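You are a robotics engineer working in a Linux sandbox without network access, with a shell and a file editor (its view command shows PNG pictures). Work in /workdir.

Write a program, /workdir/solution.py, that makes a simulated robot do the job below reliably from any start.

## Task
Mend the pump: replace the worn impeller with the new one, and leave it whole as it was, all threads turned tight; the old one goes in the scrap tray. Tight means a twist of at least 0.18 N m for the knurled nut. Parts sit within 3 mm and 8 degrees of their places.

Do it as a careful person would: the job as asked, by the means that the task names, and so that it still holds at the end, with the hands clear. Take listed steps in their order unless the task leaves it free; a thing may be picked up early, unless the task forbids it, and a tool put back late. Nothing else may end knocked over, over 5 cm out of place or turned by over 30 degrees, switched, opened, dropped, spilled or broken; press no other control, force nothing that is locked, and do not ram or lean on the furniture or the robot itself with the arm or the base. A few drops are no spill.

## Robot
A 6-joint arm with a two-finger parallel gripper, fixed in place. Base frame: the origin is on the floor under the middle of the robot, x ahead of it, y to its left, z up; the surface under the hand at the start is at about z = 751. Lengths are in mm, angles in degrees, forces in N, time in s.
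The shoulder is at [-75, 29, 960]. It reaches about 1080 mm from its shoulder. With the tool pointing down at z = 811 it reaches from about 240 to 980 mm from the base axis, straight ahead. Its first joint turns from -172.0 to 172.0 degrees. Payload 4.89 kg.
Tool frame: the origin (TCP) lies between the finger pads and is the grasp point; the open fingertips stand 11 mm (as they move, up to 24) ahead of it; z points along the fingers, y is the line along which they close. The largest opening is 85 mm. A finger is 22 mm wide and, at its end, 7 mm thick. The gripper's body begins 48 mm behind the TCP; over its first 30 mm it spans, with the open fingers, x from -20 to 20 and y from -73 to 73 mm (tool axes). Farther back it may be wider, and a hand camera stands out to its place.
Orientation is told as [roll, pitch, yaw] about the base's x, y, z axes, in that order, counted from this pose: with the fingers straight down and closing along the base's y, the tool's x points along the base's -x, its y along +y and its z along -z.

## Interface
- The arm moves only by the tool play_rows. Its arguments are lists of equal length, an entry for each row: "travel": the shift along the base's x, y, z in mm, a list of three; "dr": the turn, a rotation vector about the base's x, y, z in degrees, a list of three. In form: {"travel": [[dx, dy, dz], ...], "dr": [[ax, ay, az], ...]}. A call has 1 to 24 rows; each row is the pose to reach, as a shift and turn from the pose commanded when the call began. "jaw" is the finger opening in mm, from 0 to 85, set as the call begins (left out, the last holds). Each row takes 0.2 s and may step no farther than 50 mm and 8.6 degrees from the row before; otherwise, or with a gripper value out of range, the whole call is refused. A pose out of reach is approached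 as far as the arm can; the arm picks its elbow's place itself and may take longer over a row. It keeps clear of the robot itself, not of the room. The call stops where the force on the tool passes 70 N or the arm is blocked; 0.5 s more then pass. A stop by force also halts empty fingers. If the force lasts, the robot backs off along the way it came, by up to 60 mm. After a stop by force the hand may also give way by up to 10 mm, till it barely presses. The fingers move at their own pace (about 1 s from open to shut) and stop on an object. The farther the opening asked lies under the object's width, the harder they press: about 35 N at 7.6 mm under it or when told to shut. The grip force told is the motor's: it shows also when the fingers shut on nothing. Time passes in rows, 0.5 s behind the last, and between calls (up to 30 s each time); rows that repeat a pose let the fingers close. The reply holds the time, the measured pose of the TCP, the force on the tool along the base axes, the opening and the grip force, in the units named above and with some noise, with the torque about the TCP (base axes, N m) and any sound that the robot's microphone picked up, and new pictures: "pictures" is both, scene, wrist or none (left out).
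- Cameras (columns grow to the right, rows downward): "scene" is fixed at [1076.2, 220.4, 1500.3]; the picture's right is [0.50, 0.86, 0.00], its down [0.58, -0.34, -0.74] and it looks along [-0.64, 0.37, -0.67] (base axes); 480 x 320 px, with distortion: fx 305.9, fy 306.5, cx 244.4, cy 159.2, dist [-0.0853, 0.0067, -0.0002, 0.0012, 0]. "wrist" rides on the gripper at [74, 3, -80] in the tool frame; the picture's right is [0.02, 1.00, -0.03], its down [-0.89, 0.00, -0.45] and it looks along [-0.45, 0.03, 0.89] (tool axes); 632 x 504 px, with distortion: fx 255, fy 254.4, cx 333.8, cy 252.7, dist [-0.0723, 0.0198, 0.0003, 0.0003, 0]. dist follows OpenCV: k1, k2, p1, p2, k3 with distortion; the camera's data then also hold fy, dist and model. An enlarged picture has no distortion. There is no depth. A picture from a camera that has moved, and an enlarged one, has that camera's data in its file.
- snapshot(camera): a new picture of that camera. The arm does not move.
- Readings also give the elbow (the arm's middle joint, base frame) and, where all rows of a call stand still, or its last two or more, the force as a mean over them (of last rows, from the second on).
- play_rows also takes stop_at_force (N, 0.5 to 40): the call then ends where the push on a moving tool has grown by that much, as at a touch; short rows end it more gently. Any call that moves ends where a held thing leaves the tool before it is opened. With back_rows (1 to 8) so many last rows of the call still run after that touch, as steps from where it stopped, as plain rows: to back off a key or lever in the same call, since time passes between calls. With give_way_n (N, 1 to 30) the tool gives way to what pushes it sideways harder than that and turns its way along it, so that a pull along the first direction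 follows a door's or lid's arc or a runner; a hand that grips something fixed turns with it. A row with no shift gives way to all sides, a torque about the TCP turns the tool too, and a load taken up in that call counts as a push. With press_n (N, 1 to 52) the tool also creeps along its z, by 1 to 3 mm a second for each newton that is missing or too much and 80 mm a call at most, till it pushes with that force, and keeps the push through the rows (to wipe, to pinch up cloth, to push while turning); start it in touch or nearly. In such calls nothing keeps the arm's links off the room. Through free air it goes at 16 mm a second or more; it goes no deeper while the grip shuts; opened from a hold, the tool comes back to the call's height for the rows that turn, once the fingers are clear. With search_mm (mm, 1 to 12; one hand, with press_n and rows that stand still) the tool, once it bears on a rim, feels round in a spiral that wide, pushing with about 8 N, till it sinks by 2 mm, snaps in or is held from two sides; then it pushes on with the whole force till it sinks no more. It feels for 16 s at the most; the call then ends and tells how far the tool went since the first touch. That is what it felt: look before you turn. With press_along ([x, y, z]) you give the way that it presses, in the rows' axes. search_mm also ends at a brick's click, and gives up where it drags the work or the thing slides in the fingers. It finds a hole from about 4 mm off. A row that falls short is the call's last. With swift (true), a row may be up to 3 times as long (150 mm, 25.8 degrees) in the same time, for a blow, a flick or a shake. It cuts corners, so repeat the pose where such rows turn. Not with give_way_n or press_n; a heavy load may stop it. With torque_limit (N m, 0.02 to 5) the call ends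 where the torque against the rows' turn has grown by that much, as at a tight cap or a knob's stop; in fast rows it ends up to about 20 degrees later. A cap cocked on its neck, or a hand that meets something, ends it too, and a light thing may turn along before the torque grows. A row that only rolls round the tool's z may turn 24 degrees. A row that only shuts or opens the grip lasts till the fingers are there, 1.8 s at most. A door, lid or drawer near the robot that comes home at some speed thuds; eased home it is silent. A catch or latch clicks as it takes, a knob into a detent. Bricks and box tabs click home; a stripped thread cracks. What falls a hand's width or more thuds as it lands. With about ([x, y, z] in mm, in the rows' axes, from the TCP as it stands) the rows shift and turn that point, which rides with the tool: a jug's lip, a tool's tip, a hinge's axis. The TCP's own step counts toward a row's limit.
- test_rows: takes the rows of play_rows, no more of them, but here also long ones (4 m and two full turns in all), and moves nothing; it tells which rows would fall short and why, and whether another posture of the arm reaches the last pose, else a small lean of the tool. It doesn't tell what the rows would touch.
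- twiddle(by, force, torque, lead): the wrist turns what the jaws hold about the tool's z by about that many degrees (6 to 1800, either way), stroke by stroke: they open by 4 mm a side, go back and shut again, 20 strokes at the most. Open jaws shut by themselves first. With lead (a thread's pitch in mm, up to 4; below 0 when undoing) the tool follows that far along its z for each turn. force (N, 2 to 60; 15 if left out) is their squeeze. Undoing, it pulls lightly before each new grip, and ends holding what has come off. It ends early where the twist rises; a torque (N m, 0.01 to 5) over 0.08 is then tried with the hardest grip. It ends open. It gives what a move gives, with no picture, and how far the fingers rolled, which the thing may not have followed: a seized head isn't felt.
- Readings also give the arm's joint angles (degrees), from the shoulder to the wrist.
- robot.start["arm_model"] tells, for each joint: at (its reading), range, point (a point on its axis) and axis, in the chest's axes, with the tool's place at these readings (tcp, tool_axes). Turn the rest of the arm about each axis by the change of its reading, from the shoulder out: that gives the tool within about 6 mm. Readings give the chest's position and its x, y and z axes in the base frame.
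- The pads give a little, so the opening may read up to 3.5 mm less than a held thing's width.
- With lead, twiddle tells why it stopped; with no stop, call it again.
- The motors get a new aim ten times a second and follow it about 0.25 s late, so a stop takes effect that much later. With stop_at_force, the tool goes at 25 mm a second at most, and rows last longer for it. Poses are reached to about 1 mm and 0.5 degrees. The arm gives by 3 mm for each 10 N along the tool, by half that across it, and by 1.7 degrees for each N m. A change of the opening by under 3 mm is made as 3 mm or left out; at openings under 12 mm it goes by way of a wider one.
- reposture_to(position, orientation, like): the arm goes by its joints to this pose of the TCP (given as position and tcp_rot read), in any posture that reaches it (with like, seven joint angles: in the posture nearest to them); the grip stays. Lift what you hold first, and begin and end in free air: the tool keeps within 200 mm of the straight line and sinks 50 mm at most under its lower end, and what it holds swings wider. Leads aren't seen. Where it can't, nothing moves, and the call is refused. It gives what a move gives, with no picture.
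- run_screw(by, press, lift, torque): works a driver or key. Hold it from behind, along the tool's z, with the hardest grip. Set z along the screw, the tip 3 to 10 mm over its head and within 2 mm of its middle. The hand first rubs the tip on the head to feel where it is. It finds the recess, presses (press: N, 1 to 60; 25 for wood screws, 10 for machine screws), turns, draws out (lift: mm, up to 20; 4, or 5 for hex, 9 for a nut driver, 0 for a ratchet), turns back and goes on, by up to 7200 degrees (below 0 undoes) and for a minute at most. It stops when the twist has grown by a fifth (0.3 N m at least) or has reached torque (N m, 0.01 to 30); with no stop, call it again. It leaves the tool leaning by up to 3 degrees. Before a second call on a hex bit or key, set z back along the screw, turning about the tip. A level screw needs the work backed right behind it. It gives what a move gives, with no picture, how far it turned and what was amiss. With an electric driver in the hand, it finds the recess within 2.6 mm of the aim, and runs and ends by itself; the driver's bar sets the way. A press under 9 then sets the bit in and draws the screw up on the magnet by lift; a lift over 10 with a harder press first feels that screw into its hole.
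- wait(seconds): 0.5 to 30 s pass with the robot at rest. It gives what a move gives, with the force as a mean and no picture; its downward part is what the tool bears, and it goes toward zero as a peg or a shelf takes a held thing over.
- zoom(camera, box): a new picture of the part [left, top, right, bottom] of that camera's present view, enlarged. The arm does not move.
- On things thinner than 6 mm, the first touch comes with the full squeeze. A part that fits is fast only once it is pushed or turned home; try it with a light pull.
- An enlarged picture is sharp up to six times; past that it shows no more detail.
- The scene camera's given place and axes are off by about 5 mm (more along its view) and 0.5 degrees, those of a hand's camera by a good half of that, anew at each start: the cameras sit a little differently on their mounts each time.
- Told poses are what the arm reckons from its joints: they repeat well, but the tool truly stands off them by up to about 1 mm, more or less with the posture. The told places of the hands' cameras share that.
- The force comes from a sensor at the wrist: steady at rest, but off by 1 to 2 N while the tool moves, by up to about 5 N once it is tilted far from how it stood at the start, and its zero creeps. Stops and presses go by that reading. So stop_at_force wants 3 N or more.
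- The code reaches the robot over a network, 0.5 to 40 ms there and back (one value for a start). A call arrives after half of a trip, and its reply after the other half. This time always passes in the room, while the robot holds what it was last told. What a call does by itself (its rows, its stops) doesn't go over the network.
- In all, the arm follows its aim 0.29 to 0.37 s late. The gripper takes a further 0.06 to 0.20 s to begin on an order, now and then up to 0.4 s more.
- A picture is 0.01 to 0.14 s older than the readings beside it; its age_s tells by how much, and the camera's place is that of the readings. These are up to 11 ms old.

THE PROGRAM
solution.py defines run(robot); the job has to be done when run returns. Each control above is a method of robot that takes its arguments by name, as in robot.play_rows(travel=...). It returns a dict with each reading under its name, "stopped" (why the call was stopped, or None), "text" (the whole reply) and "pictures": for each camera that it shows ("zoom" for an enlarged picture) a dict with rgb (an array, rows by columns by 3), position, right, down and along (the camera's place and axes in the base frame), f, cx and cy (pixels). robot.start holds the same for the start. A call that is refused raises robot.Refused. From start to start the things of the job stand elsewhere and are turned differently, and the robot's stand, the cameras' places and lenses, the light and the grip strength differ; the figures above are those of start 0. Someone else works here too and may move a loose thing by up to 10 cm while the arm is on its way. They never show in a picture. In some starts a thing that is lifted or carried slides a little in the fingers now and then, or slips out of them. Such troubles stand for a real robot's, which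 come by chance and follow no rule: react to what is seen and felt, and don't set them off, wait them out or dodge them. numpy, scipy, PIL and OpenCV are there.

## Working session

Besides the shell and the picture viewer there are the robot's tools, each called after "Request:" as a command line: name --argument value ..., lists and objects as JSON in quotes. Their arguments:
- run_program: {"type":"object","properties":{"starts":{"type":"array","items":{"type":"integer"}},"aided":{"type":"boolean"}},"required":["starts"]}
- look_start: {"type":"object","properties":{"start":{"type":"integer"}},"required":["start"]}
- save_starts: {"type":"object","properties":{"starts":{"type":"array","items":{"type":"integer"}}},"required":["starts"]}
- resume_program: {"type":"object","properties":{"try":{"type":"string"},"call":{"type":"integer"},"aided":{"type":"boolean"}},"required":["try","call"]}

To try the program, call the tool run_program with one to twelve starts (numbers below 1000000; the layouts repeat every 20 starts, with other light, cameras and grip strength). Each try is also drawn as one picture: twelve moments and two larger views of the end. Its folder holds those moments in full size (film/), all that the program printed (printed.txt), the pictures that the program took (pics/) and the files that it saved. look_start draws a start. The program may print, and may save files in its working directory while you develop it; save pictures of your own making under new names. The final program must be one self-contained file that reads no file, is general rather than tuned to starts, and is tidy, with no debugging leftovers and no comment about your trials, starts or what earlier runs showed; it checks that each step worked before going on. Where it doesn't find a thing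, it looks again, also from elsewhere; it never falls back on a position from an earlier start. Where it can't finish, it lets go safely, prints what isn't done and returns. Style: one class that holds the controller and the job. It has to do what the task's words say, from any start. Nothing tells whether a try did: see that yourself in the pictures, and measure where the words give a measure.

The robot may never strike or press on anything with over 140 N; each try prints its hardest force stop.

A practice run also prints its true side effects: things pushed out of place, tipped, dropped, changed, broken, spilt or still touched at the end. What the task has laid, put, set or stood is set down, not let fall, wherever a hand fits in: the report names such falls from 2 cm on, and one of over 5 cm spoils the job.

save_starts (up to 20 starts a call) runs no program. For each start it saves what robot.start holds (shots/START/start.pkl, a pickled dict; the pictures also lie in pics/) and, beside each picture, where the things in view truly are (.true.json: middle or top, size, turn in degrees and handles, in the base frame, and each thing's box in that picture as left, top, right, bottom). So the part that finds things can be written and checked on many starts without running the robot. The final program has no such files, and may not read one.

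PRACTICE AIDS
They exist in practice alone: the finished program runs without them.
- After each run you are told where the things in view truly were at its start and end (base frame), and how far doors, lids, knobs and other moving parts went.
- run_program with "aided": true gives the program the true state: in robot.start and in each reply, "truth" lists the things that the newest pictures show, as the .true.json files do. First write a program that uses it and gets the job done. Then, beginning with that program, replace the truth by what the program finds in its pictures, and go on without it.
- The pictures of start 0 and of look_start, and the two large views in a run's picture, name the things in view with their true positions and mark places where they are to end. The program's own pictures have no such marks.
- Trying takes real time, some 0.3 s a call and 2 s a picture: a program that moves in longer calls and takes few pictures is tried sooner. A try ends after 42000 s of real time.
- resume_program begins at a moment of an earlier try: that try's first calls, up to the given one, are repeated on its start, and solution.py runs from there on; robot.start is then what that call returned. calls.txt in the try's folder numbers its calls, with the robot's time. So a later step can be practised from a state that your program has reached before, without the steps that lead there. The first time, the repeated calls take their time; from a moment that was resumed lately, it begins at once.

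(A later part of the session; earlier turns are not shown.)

View /workdir/pics/m.png

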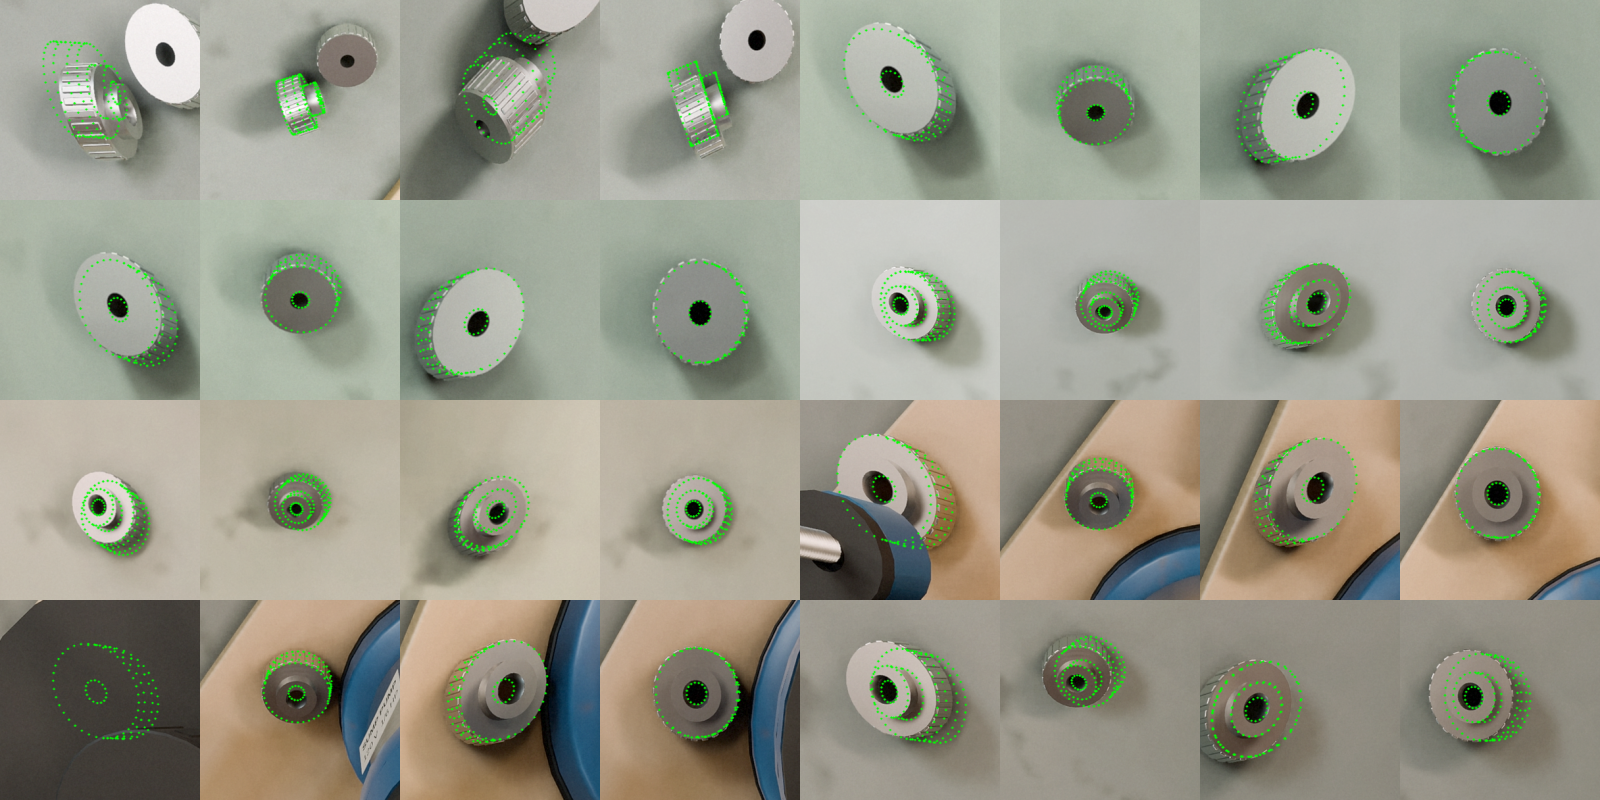

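```bash
cd /workdir && ls && wc -l src/* && cat src/00_head.py src/10_geometry.py src/20_models.py
```

```text
__pycache__
dev
pics
runs
shots
solution.py
src
start0
   15 src/00_head.py
   96 src/10_geometry.py
  201 src/20_models.py
  289 src/30_vision.py
  958 src/40_job.py
 1559 total
"""Replaces a sump pump's worn impeller.

The three knurled nuts and the cover are taken off and laid on the table, the worn impeller goes
into the scrap tray, the new one is pressed onto the square shaft, and cover and nuts go back on.
Every part is found, and measured again in the fingers, by fitting a model of its edges to the
wrist camera's pictures. Lengths are in mm, angles in degrees, forces in N and twists in N m.
"""
from itertools import product
from types import SimpleNamespace

import cv2
import numpy as np
from scipy.optimize import least_squares
from scipy.spatial.transform import Rotation

# ---------------------------------------------------------------- poses (4 x 4, mm and degrees)

UP = np.array([0.0, 0.0, 1.0])
FINGERS_DOWN = np.diag([-1.0, 1.0, -1.0])


def frame(rotation=np.eye(3), position=(0, 0, 0)):
    pose = np.eye(4)
    pose[:3, :3], pose[:3, 3] = rotation, position
    return pose


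def rotation(vector):
    return Rotation.from_rotvec(vector, degrees=True).as_matrix()


def rotation_vector(matrix):
    return Rotation.from_matrix(matrix).as_rotvec(degrees=True)


def upright(position, yaw=0.0):
    return frame(rotation(yaw * UP), position)


def pointing_down(position, yaw, lean=0.0):
    """A pose of the tool; a positive lean, about the line along which it closes, raises the camera."""
    return frame(rotation(yaw * UP) @ FINGERS_DOWN @ rotation((0, lean, 0)), position)


def shifted(pose, shift):
    return frame(pose[:3, :3], pose[:3, 3] + shift)


def backed(tool, distance):
    return shifted(tool, -distance * tool[:3, 2])


def nudged(pose, step):
    """The pose shifted by step[:3] and turned about its own origin by step[3:6]."""
    return frame(rotation(step[3:6]) @ pose[:3, :3], pose[:3, 3] + step[:3])


def glide(start, goal, step):
    """Poses on the straight way to a goal, at most step mm and 8 degrees apart."""
    change = np.append(goal[:3, 3] - start[:3, 3], rotation_vector(goal[:3, :3] @ start[:3, :3].T))
    count = int(np.ceil(max(np.linalg.norm(change[:3]) / step, np.linalg.norm(change[3:]) / 8, 1)))
    return [nudged(start, change * (row + 1) / count) for row in range(count)]


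def apply(pose, points):
    return np.asarray(points) @ pose[:3, :3].T + pose[:3, 3]


def unit(vectors):
    return vectors / np.maximum(np.linalg.norm(vectors, axis=-1, keepdims=True), 1e-9)


def heading(yaw):
    yaw = np.radians(yaw)
    return np.stack([np.cos(yaw), np.sin(yaw), np.zeros_like(yaw)], -1)


def bearing(vector):
    return float(np.degrees(np.arctan2(vector[1], vector[0])))


def wrapped(angle, period=360.0):
    return (angle + period / 2) % period - period / 2


def tilt_of(pose):
    return float(np.degrees(np.arccos(np.clip(pose[2, 2], -1, 1))))


def levelled(pose, within):
    """The pose stood exactly upright, if it is nearly so."""
    return upright(pose[:3, 3], bearing(pose[:3, 0])) if tilt_of(pose) < within else pose


def level_distance(a, b):
    return np.linalg.norm(np.asarray(a)[..., :2] - np.asarray(b)[..., :2], axis=-1)


def all_attitudes(spacing, steepest):
    """Attitudes whose z axes tilt every way, about spacing degrees apart, with y level."""
    return [rotation(azimuth * UP) @ rotation((0, tilt, 0)) for tilt in range(0, steepest + 1, spacing)
            for azimuth in np.linspace(0, 360, int(360 / spacing * np.sin(np.radians(tilt))) + 1, endpoint=False)]


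def disc_grid(centre, radius, step, rises=(0,)):
    """Points of level grids, at some heights over the centre, that lie within the radius of it."""
    ticks = np.arange(-(radius // step), radius // step + 1) * step
    points = np.stack(np.meshgrid(ticks, ticks, rises), -1).reshape(-1, 3)
    return centre + points[np.hypot(points[:, 0], points[:, 1]) <= radius]


# ---------------------------------------------------------------- shapes
# The pump and its parts share one scale, which is measured; these are their sizes at scale 1.
# A part's origin is the middle of its underside, the pump's the middle of its housing's rim.

STUDS = 60 * heading(np.array([90.0, 210.0, 330.0]))
STUD_TOP = 20.2
HOUSING_RADIUS = 51.1
HOUSING_HEIGHT = 109.4
OUTLET_BEARING = 20.0
PLATE = 5.0
KNOB_RADIUS, KNOB_TOP = 21.0, 28.4
NUT_RADIUS, NUT_COLLAR, NUT_TOP = 12.8, 4.6, 16.15
THREAD_PITCH, THREAD_LENGTH = 1.0, 7.0
DISC_RADIUS, VANE_TOP, HUB_RADIUS, HUB_TOP = 38.25, 10.55, 10.3, 28.6
SHAFT_FOOT, SHAFT_LENGTH = -17.0, 21.0
ROUGH_TABLE_HEIGHT, BOARD_THICKNESS, TRAY_FLOOR, TRAY_RIM = 751.0, 9.0, 4.0, 22.0


def fingertip(gap):
    """How far the fingertips stand ahead of the TCP at this opening."""
    return np.sqrt(56.8 ** 2 - (gap / 2 - 5.4) ** 2) - 32.7


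def hand_boxes(gap):
    """Opposite corners of boxes round the fingers, their links and the body, in the tool's frame."""
    half, tip = gap / 2, fingertip(gap)
    boxes = np.array([((-12, half - 0.3, tip - 40), (12, half + 8, tip)),
                      ((-8, half + 5, tip - 45), (8, half + 16, tip - 8)),
                      ((-20, half + 2, -70), (20, max(half + 32, 62), tip - 42)),
                      ((-40, 0, -150), (40, 45, -58))])
    return np.concatenate([boxes, boxes * (1, -1, 1)])


def hand_points(gap):
    """Points all over the hand and its camera, in the tool's frame."""
    boxes = [*hand_boxes(gap), ((40, -22, -120), (100, 22, -62)), ((-72, -22, -130), (-40, 22, -62))]
    shares = np.array(list(product(np.linspace(0, 1, 4), repeat=3)))
    return np.concatenate([low + shares * np.subtract(high, low) for low, high in boxes])


def circle(radius, z, count, centre=(0, 0)):
    angles = (np.arange(count) + 0.5) * 360 / count
    return radius * heading(angles) + (centre[0], centre[1], z), heading(angles + 90)


def line(start, end, count):
    start, end = np.asarray(start, float), np.asarray(end, float)
    shares = (np.arange(count)[:, None] + 0.5) / count
    return start + shares * (end - start), np.tile(unit(end - start), (count, 1))


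def make_model(curves, solids=(), scale=1.0, flanked=False):
    """Edge points with their tangents, and the cylinders (x, y, radius, bottom, top) that may hide them."""
    points, tangents = (np.concatenate(column) for column in zip(*curves))
    return SimpleNamespace(points=points * scale, tangents=tangents, solids=np.array(solids) * scale, flanked=flanked)


def seen_from(model, eye):
    """The model with the outlines that its cylinders' flanks show to an eye."""
    if not model.flanked:
        return model
    curves = [(model.points, model.tangents)]
    for (x, y, radius, bottom, top), side in product(model.solids, (1, -1)):
        angle = np.degrees(np.arccos(radius / max(level_distance(eye, (x, y)), radius)))
        foot = (x, y, 0) + radius * heading(bearing(eye - (x, y, 0)) + side * angle)
        count = int((top - bottom) * np.hypot(*unit(eye)[:2]) * 10 / model.solids[0, 2])
        curves.append(line(foot + bottom * UP, foot + top * UP, count))
    return make_model(curves, model.solids)


def lathe_model(solids, holes, scale, details=()):
    """A part as seen from any side: cylinders (radius, bottom, top) and the mouths (radius, z) of its holes."""
    rims = [(radius, z) for radius, *ends in solids for z in ends] + holes
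    curves = [circle(radius, z, int(10 + 26 * radius / solids[0][0])) for radius, z in rims]
    return make_model([*curves, *details], [(0, 0, *solid) for solid in solids], scale, flanked=True)


def nut_outline(scale):
    ridges = [line(foot, foot + 8.6 * UP, 2) for foot in circle(12.6, 6.5, 30)[0]]
    return lathe_model([(12.6, 5.5, NUT_TOP), (7.1, 0, 5.5)], [(3.05, 0), (3.05, NUT_TOP)], scale, ridges)


def impeller_outline(scale):
    return lathe_model([(DISC_RADIUS, 0, 2.6), (HUB_RADIUS, 2.6, HUB_TOP - 0.7)], [(4.6, 0), (4.6, HUB_TOP)], scale)


def cover_outline(scale):
    return lathe_model([(HOUSING_RADIUS, 0, PLATE), (KNOB_RADIUS, PLATE, KNOB_TOP)], [], scale)


def nut_model(scale):
    curves = [circle(NUT_RADIUS, NUT_TOP, 44), circle(3.05, NUT_TOP, 20), circle(NUT_RADIUS, NUT_COLLAR, 36)]
    return make_model(curves, [(0, 0, NUT_RADIUS, NUT_COLLAR, NUT_TOP)], scale)


def bore_edges():
    corners = 4.13 * np.sqrt(2) * heading(45.0 + 90 * np.arange(5)) + HUB_TOP * UP
    return [line(a, b, 7) for a, b in zip(corners, corners[1:])]


def impeller_model(scale):
    def vane(shares, yaw):
        return (10.5 + 26.5 * shares[:, None]) * heading(yaw - 0.7 + 31.8 * shares) + VANE_TOP * UP

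    curves = [circle(DISC_RADIUS, 2.6, 56), circle(HUB_RADIUS, HUB_TOP - 0.7, 20), *bore_edges()]
    shares = np.linspace(0.1, 0.92, 6)
    for yaw in range(0, 360, 45):
        points = vane(shares, yaw)
        along = unit(vane(shares + 0.01, yaw) - points)
        curves += [(points + side * np.cross(along, UP), along) for side in (1.05, -1.05)]
    return make_model(curves, [(0, 0, HUB_RADIUS, 0, HUB_TOP - 0.7), (0, 0, DISC_RADIUS, 0, 2.6)], scale)


def cover_shape():
    curves = [circle(HOUSING_RADIUS, PLATE, 90), circle(KNOB_RADIUS, KNOB_TOP, 24)]
    solids = [(0, 0, HOUSING_RADIUS, 0, PLATE), (0, 0, KNOB_RADIUS, 0, KNOB_TOP)]
    return curves, solids + [(x, y, 10.8, 0, PLATE) for x, y, _ in STUDS]


def cover_model(scale):
    curves, solids = cover_shape()
    for stud in STUDS:
        curves += [circle(10.8, PLATE, 24, stud), circle(3.64, PLATE, 10, stud)]
    return make_model(curves, solids, scale)


def closed_pump_model(scale, lifts):
    """The pump with its cover on; lifts tells how far each nut is off its seat (None: no nut)."""
    curves, solids = cover_shape()
    for stud, lift in zip(STUDS, lifts):
        if lift is None:
            curves += [circle(10.8, PLATE, 30, stud), circle(1.9, STUD_TOP, 8, stud)]
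            solids.append((stud[0], stud[1], 3, 0, STUD_TOP))
        else:
            top = PLATE + lift + NUT_TOP
            curves += [circle(NUT_RADIUS, top, 36, stud), circle(3.05, top, 16, stud)]
            solids.append((stud[0], stud[1], NUT_RADIUS, 0, top))
    return make_model(curves, solids, scale)


def open_pump_model(scale):
    curves = [circle(radius, 0, 44) for radius in (HOUSING_RADIUS, 47.85, 44.4, 42.6)]
    for stud in STUDS:
        curves += [circle(9.85, 0, 30, stud), circle(1.9, STUD_TOP, 8, stud)]
    return make_model(curves, [(x, y, 3, -1, STUD_TOP) for x, y, _ in STUDS], scale)


def stud_model(scale, towards_eye):
    """The outline of one stud above the cover, as seen from a direction."""
    side = 2.85 * unit(np.cross(towards_eye, UP))
    flanks = [line(s + (PLATE + 1) * UP, s + (STUD_TOP - 1.5) * UP, 12) for s in (side, -side)]
    return make_model([circle(1.9, STUD_TOP, 16), circle(2.85, STUD_TOP - 1.0, 16), *flanks], (), scale)


def make_part(name, kind, scale):
    """A part: its models, where it is pinched (width, height, depth in the fingers) and its state."""
    model, outline, period, grip_yaws, steepest = {
        "nut": (nut_model, nut_outline, 0, range(0, 360, 15), 180),
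        "cover": (cover_model, cover_outline, 120, range(30, 360, 60), 45),
        "impeller": (impeller_model, impeller_outline, 90, range(0, 360, 45), 180)}[kind]
    radius, top, width, pinch, depth = scale * np.array({
        "nut": (NUT_RADIUS, NUT_TOP, 2 * NUT_RADIUS, 10.4, 7.9),
        "cover": (71.0, KNOB_TOP, 2 * KNOB_RADIUS, 18.0, 10.0),
        "impeller": (DISC_RADIUS, HUB_TOP, 2 * HUB_RADIUS, 20.4, 8.4)}[kind])
    return SimpleNamespace(name=name, kind=kind, model=model(scale), outline=outline(scale), period=period,
                           grip_yaws=grip_yaws, steepest=steepest, radius=radius, top=top, width=width,
                           pinch=pinch, depth=depth, pose=None, on_pump=True, astray=False, lift=0.0,
                           failed_grips=[])


def lost(part, trouble):
    """Notes that a part, unless it is fast on the pump, has to be searched for. Returns the error."""
    part.astray = not part.on_pump
    return RuntimeError(f"the {part.name} {trouble}")


def middle_of(part, pose):
    return apply(pose, part.top / 2 * UP)


def heights_of(part, pose):
    """The heights of the part's lowest and highest points at a pose."""
    heights = apply(pose, np.vstack([part.model.points, part.outline.points]))[:, 2]
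    return heights.min(), heights.max()


def above(level, tool, gap):
    """The tool's pose, raised as far as is needed to keep its fingertips above a level."""
    tips = list(product((-11, 11), (-gap / 2 - 15, gap / 2 + 15), [fingertip(gap)]))
    return shifted(tool, max(level - apply(tool, tips)[:, 2].min(), 0) * UP)


def grip_on(part, pose, yaw, lean=0.0, roll=0.0):
    """The tool's pose when it pinches a part; yaw, lean and roll count in the part's frame."""
    turned = frame(rotation(yaw * UP) @ rotation((roll, 0, 0)), part.pinch * UP) @ pointing_down((0, 0, 0), 0, lean)
    grip = backed(turned, fingertip(part.width) - part.depth)
    if part.kind != "nut":
        grip = above(part.pinch - part.depth, grip, part.width)
    return above(heights_of(part, pose)[0] + 2, pose @ grip, part.width)
```

```bash
cd /workdir && cat src/30_vision.py
```

```text
# ---------------------------------------------------------------- pictures


def make_view(picture, tool=None, gap=None):
    """A picture freed of distortion, with its camera and the directions of its edges."""
    focal = np.array([picture["f"], picture.get("fy", picture["f"])])
    centre = np.array([picture["cx"], picture["cy"]]) - 0.5
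    rgb = np.ascontiguousarray(picture["rgb"], dtype=np.float32)
    if picture.get("dist") is not None:
        lens = np.array([[focal[0], 0, centre[0]], [0, focal[1], centre[1]], [0, 0, 1]])
        maps = cv2.initUndistortRectifyMap(lens, np.asarray(picture["dist"], float), None, lens,
                                           rgb.shape[1::-1], cv2.CV_32FC1)
        rgb = cv2.remap(rgb, *maps, cv2.INTER_LINEAR, borderMode=cv2.BORDER_REPLICATE)
    axes = Rotation.from_matrix(np.column_stack([picture[k] for k in ("right", "down", "along")]))
    smooth = np.log(cv2.GaussianBlur(rgb, (0, 0), 0.9) + 40)
    dx, dy = (cv2.Scharr(smooth, -1, *order, scale=1 / 32) for order in ((1, 0), (0, 1)))
    xx, yy, xy = (dx * dx).mean(-1), (dy * dy).mean(-1), (dx * dy).mean(-1)
    return SimpleNamespace(rgb=rgb, camera=frame(axes.as_matrix(), picture["position"]), focal=focal,
                           centre=centre, tool=tool, gap=gap, screens=[],
                           edges=np.dstack([xx - yy, 2 * xy, xx + yy]),
                           grain=float(6 * np.percentile(xx + yy, 35) + 2e-5))


def altered(view, **changes):
    return SimpleNamespace(**{**vars(view), **changes})


def remounted(view, error):
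    """The view with its camera shifted and turned on its bracket."""
    return altered(view, camera=view.tool @ nudged(np.linalg.inv(view.tool) @ view.camera, error))


def project(view, points):
    local = (np.asarray(points) - view.camera[:3, 3]) @ view.camera[:3, :3]
    return local[..., :2] / np.maximum(local[..., 2:], 1.0) * view.focal + view.centre


def pixels_per_mm(view, point):
    return view.focal[0] / max((point - view.camera[:3, 3]) @ view.camera[:3, 2], 1.0)


def in_picture(view, pixels, margin=2):
    return np.all((pixels > margin) & (pixels < np.array(view.rgb.shape[1::-1]) - 1 - margin), axis=-1)


def sample(image, columns, rows):
    """Values of an image at a 2-D array of places; zero outside it."""
    return cv2.remap(image, columns.astype(np.float32), rows.astype(np.float32), cv2.INTER_LINEAR)


def crosses_slab(start, step, low, high):
    """The stretch of start + t * step that lies between two bounds."""
    step = np.where(np.abs(step) < 1e-9, 1e-9, step)
    a, b = (low - start) / step, (high - start) / step
    return np.minimum(a, b), np.maximum(a, b)


def behind_solids(points, eye, solids):
    """Which points an upright cylinder (x, y, radius, bottom, top) hides from the eye."""
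    hidden = np.zeros(len(points), bool)
    step = eye - points
    square = np.maximum((step[:, :2] ** 2).sum(1), 1e-9)
    for x, y, radius, bottom, top in solids:
        offset = points[:, :2] - (x, y)
        nearest = -(offset * step[:, :2]).sum(1) / square
        reach = nearest ** 2 - ((offset ** 2).sum(1) - (radius - 0.3) ** 2) / square
        half = np.sqrt(np.maximum(reach, 0))
        enter, leave = crosses_slab(points[:, 2], step[:, 2], bottom + 0.3, top - 0.3)
        hidden |= np.maximum(np.maximum(enter, nearest - half), 0) < np.minimum(leave, nearest + half)
    return hidden


def behind_hand(view, points):
    """Which points the gripper, or the part that it holds, hides."""
    hidden = np.zeros(len(points), bool)
    if view.tool is None:
        return hidden
    to_tool = np.linalg.inv(view.tool)
    start = apply(to_tool, points)
    step = apply(to_tool, view.camera[:3, 3]) - start
    for low, high in hand_boxes(view.gap):
        enter, leave = crosses_slab(start, step, low, high)
        hidden |= np.maximum(enter.max(1), 0) < np.minimum(leave.min(1), 1)
    for pose, solids in view.screens:
        to_screen = np.linalg.inv(pose)
        hidden |= behind_solids(apply(to_screen, points), apply(to_screen, view.camera[:3, 3]), solids)
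    return hidden


def visible(view, model, pose):
    """Which of the model's edge points the view shows at this pose."""
    eye = apply(np.linalg.inv(pose), view.camera[:3, 3])
    points = apply(pose, model.points)
    return (in_picture(view, project(view, points)) & ~behind_hand(view, points)
            & ~behind_solids(model.points, eye, model.solids))


def edge_directions(view, blur=0.0):
    """Doubled edge directions as vectors of length up to one, spread over blur pixels."""
    field = view.edges / (view.edges[..., 2:] + view.grain)
    if blur > 0.5:
        field = cv2.GaussianBlur(field, (0, 0), blur)
        field = field / (0.75 * field[..., 2:] + 0.25)
    return np.ascontiguousarray(field[..., :2])


def match(view, field, model, attitude, places):
    """How well the picture's edges run along the model's (-1 to 1), for each of many places."""
    eye = (view.camera[:3, 3] - places.mean(0)) @ attitude
    model = seen_from(model, eye)
    keep = ~behind_solids(model.points, eye, model.solids)
    to_camera = attitude.T @ view.camera[:3, :3]
    point = (model.points[keep] @ to_camera).T.astype(np.float32)
    tangent = (model.tangents[keep] @ to_camera).T.astype(np.float32)
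    origins = ((places - view.camera[:3, 3]) @ view.camera[:3, :3]).astype(np.float32)
    (fx, fy), (cx, cy) = view.focal.tolist(), view.centre.tolist()
    scores = []
    for origin in np.array_split(origins, len(origins) // 2000 + 1):
        depth = np.maximum(origin[:, 2:] + point[2], 1)
        u, v = (origin[:, :1] + point[0]) / depth, (origin[:, 1:2] + point[1]) / depth
        du, dv = tangent[0] - u * tangent[2], tangent[1] - v * tangent[2]
        seen = sample(field, u * fx + cx, v * fy + cy)
        agree = (seen[..., 0] * (dv * dv - du * du) - 2 * seen[..., 1] * du * dv) / (du * du + dv * dv + 1e-9)
        scores.append(agree.mean(1))
    return np.concatenate(scores)


def trace_edges(view, model, pose, reach):
    """For each visible model point the nearest strong edge across it, within about reach mm.

    Returns the points' indices, the edges' pixels, their normals and their weights (0 to 1).
    """
    index = np.flatnonzero(visible(view, model, pose))
    if not len(index):
        return index, np.zeros((0, 2)), np.zeros((0, 2)), np.zeros(0)
    pixels = project(view, apply(pose, model.points[index]))
    along = unit(project(view, apply(pose, model.points[index] + 0.1 * model.tangents[index])) - pixels)
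    nx, ny = along[:, 1:], -along[:, :1]
    width = float(np.clip(reach * pixels_per_mm(view, pose[:3, 3]), 1.0, 40.0))
    steps = np.arange(-np.ceil(4 * width) - 1, np.ceil(4 * width) + 2) / 2
    seen = sample(view.edges, pixels[:, :1] + nx * steps, pixels[:, 1:] + ny * steps)
    across = np.maximum(seen[..., 0] * (nx * nx - ny * ny) + 2 * seen[..., 1] * nx * ny, 0)
    strength = cv2.GaussianBlur(np.sqrt(across), (5, 1), 1.0)
    before, here, after = strength[:, :-2], strength[:, 1:-1], strength[:, 2:]
    clear = (across / (seen[..., 2] + view.grain))[:, 1:-1] ** 2
    merit = ((here >= before) & (here > after)) * clear * np.exp(-0.5 * (steps[1:-1] / width) ** 2)
    best = np.arange(len(index)), (merit * here ** 0.3).argmax(1)
    bend = np.minimum(before[best] - 2 * here[best] + after[best], -1e-9)
    offset = steps[1:-1][best[1]] + np.clip(0.25 * (before[best] - after[best]) / bend, -0.5, 0.5)
    normals = np.hstack([nx, ny])
    return index, pixels + normals * offset[:, None], normals, merit[best]


def fit_edges(arrange, spread, reaches):
    """Finds the parameters x for which the (view, model, pose) triples of arrange(x) lie on edges.

    spread is how far each parameter may be expected from zero. Returns x and the share of the
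    visible model that is borne out, for each triple.
    """
    spread = np.asarray(spread, float)
    x = np.zeros(len(spread))

    def misses(values, traces):
        return np.concatenate([
            ((project(view, apply(pose, model.points[index])) - edges) * normals).sum(1)
            / pixels_per_mm(view, pose[:3, 3])
            for (view, model, pose), (index, edges, normals, _) in zip(arrange(values), traces)])

    for reach in reaches:
        traces = [trace_edges(*triple, reach) for triple in arrange(x)]
        weights = np.concatenate([trace[3] for trace in traces])
        miss = misses(x, traces)
        slopes = np.column_stack([(misses(x + 1e-3 * step, traces) - miss) / 1e-3 for step in np.diag(spread)])
        change = np.zeros(len(x))
        for _ in range(6):
            weighted = slopes.T * weights / (1 + ((miss + slopes @ change) / (0.6 * reach)) ** 2) ** 2 / 0.4 ** 2
            change = -np.linalg.solve(weighted @ slopes + np.eye(len(x)), weighted @ miss + x / spread)
        x = x + change * spread
    traces = [trace_edges(*triple, reaches[-1]) for triple in arrange(x)]
    return x, [trace[3].sum() / max(len(trace[3]), 0.3 * len(model.points))
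               for trace, (_, model, _) in zip(traces, arrange(x))]


def fit_pose(views, model, pose, spread, reach):
    """Refines a pose that is off by up to reach mm. Returns it and the share of the model borne out."""
    models = [seen_from(model, apply(np.linalg.inv(pose), view.camera[:3, 3])) for view in views]
    x, shares = fit_edges(lambda step: [(view, seen, nudged(pose, step)) for view, seen in zip(views, models)],
                          spread, [*np.geomspace(reach, 0.4, 4 + int(reach / 2)), 0.4])
    return nudged(pose, x), float(np.mean(sorted(shares)[-3:]))


def likely_poses(views, model, attitudes, places, step, count, anchor=(0, 0, 0)):
    """The best few distinct poses among all attitudes, with the model's anchor at each place of a grid."""
    scores = 0
    for view in views:
        field = edge_directions(view, 0.4 * step * pixels_per_mm(view, places.mean(0)))
        scores += np.array([match(view, field, model, attitude, places - attitude @ anchor) for attitude in attitudes])
    axes, poses = np.array(attitudes)[:, :, 2], []
    while len(poses) < count and scores.max() > 0:
        turn, place = np.unravel_index(scores.argmax(), scores.shape)
        poses.append(frame(attitudes[turn], places[place] - attitudes[turn] @ anchor))
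        scores[np.ix_(axes @ axes[turn] > 0.8, np.linalg.norm(places - places[place], axis=1) < 3 * step)] = 0
    return poses


def best_fit(view, model, guess, radius, spread, yaws=(0,), rises=(0,), step=1.5):
    """Searches round a guessed pose and refines the likeliest finds. Returns a pose and its share."""
    attitudes = [guess[:3, :3] @ rotation(yaw * UP) for yaw in yaws]
    poses = likely_poses([view], model, attitudes, disc_grid(guess[:3, 3], radius, step, rises), step, 3)
    fits = [fit_pose([view], model, pose, spread, step) for pose in poses]
    return max(fits, key=lambda fit: fit[1], default=(guess, 0.0))


def colours_at(view, points):
    """The picture's colours at a 2-D array of points; black outside it."""
    pixels = project(view, points)
    return sample(view.rgb, pixels[..., 0], pixels[..., 1])


def blueness(rgb):
    return np.clip(((rgb[..., 2] - rgb[..., 0]) / (rgb[..., 2] + rgb[..., 0] + 20) - 0.08) / 0.2, 0, 1)


def redness(rgb):
    return np.log((rgb[..., 0] + 8) / (rgb[..., 1] + 8))


def level_map(centre, half, step):
    """A square level grid of points, as a 2-D array."""
    x, y = np.meshgrid(*[np.arange(-half, half + 1, step, dtype=float)] * 2)
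    return centre + np.stack([x, y, np.zeros_like(x)], -1)


def pump_candidates(view, count):
    """Places where a view from the side shows a dark top over a blue rim, a pale body and a blue foot."""
    places = level_map((ROUGH_TABLE_HEIGHT + BOARD_THICKNESS) * UP, 1000, 8)
    towards = view.camera[:3, 3] - places
    facing = np.degrees(np.arctan2(towards[..., 1], towards[..., 0]))
    light = np.percentile(view.rgb.max(-1), 75)

    def darkness(rgb):
        return np.clip((0.62 - rgb.max(-1) / light) / 0.2, 0, 1) * (1 - blueness(rgb))

    def arc(measure, radius, z, span):
        return np.mean([measure(colours_at(view, places + radius * heading(facing + angle) + z * UP))
                        for angle in np.linspace(-span, span, 9)], 0)

    scores = np.max([arc(darkness, 36 * s, 115 * s, 160) * arc(blueness, 52 * s, 98 * s, 70)
                     * (1 - arc(blueness, 46 * s, 50 * s, 50)) * arc(blueness, 56 * s, 12 * s, 70)
                     for s in (1.0, 1.1)], 0)
    scores *= np.abs(level_distance(places, (0, 0)) - 675) < 375
    found = []
    while len(found) < count and scores.max() > 0.03:
        found.append(places[np.unravel_index(scores.argmax(), scores.shape)])
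        scores[level_distance(places, found[-1]) < 120] = 0
    return found


def red_tray(view, centre):
    """The tray's rim (its middle, narrower width and corners), sought in the level plane round centre."""
    step = 2
    points = level_map(centre, 330, step)
    red = redness(colours_at(view, points)) - np.median(redness(view.rgb)) > 0.45
    red = cv2.morphologyEx(red.astype(np.uint8), cv2.MORPH_OPEN, np.ones((2, 2), np.uint8))
    red = cv2.morphologyEx(red, cv2.MORPH_CLOSE, np.ones((5, 5), np.uint8))
    trays = []
    for outline in cv2.findContours(red, cv2.RETR_EXTERNAL, cv2.CHAIN_APPROX_SIMPLE)[0]:
        middle, sides, _ = box = cv2.minAreaRect(outline)
        filled = cv2.contourArea(cv2.convexHull(outline)) / max(sides[0] * sides[1], 1)
        if 95 < step * min(sides) and step * max(sides) < 170 and filled > 0.8:
            middle, *corners = (points[0, 0] + step * np.append(xy, 0) for xy in (middle, *cv2.boxPoints(box)))
            trays.append(SimpleNamespace(middle=middle, width=step * min(sides), corners=corners))
    return min(trays, key=lambda tray: level_distance(tray.middle, centre), default=None)


def clutter_map(view, points, likely_bare):
    """For a level map of points: how unlike bare table each looks, from 0 to 1."""
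    flat = points.reshape(-1, 3)
    shown = (in_picture(view, project(view, flat)) & ~behind_hand(view, flat)).reshape(points.shape[:2])
    colour = np.log(cv2.GaussianBlur(colours_at(view, points), (0, 0), 1.0) + 10)
    light = colour.mean(-1)
    tint = colour - light[..., None]
    table = likely_bare & shown
    off_tint = np.linalg.norm(tint - np.median(tint[table], 0), axis=-1)
    off_light = np.abs(light - np.median(light[table]))
    unlike = np.maximum((off_tint - 0.035) / 0.05, (off_light - 0.45) / 0.4)
    return np.where(shown, np.clip(unlike, 0, 1), 0.5).astype(np.float32)
```

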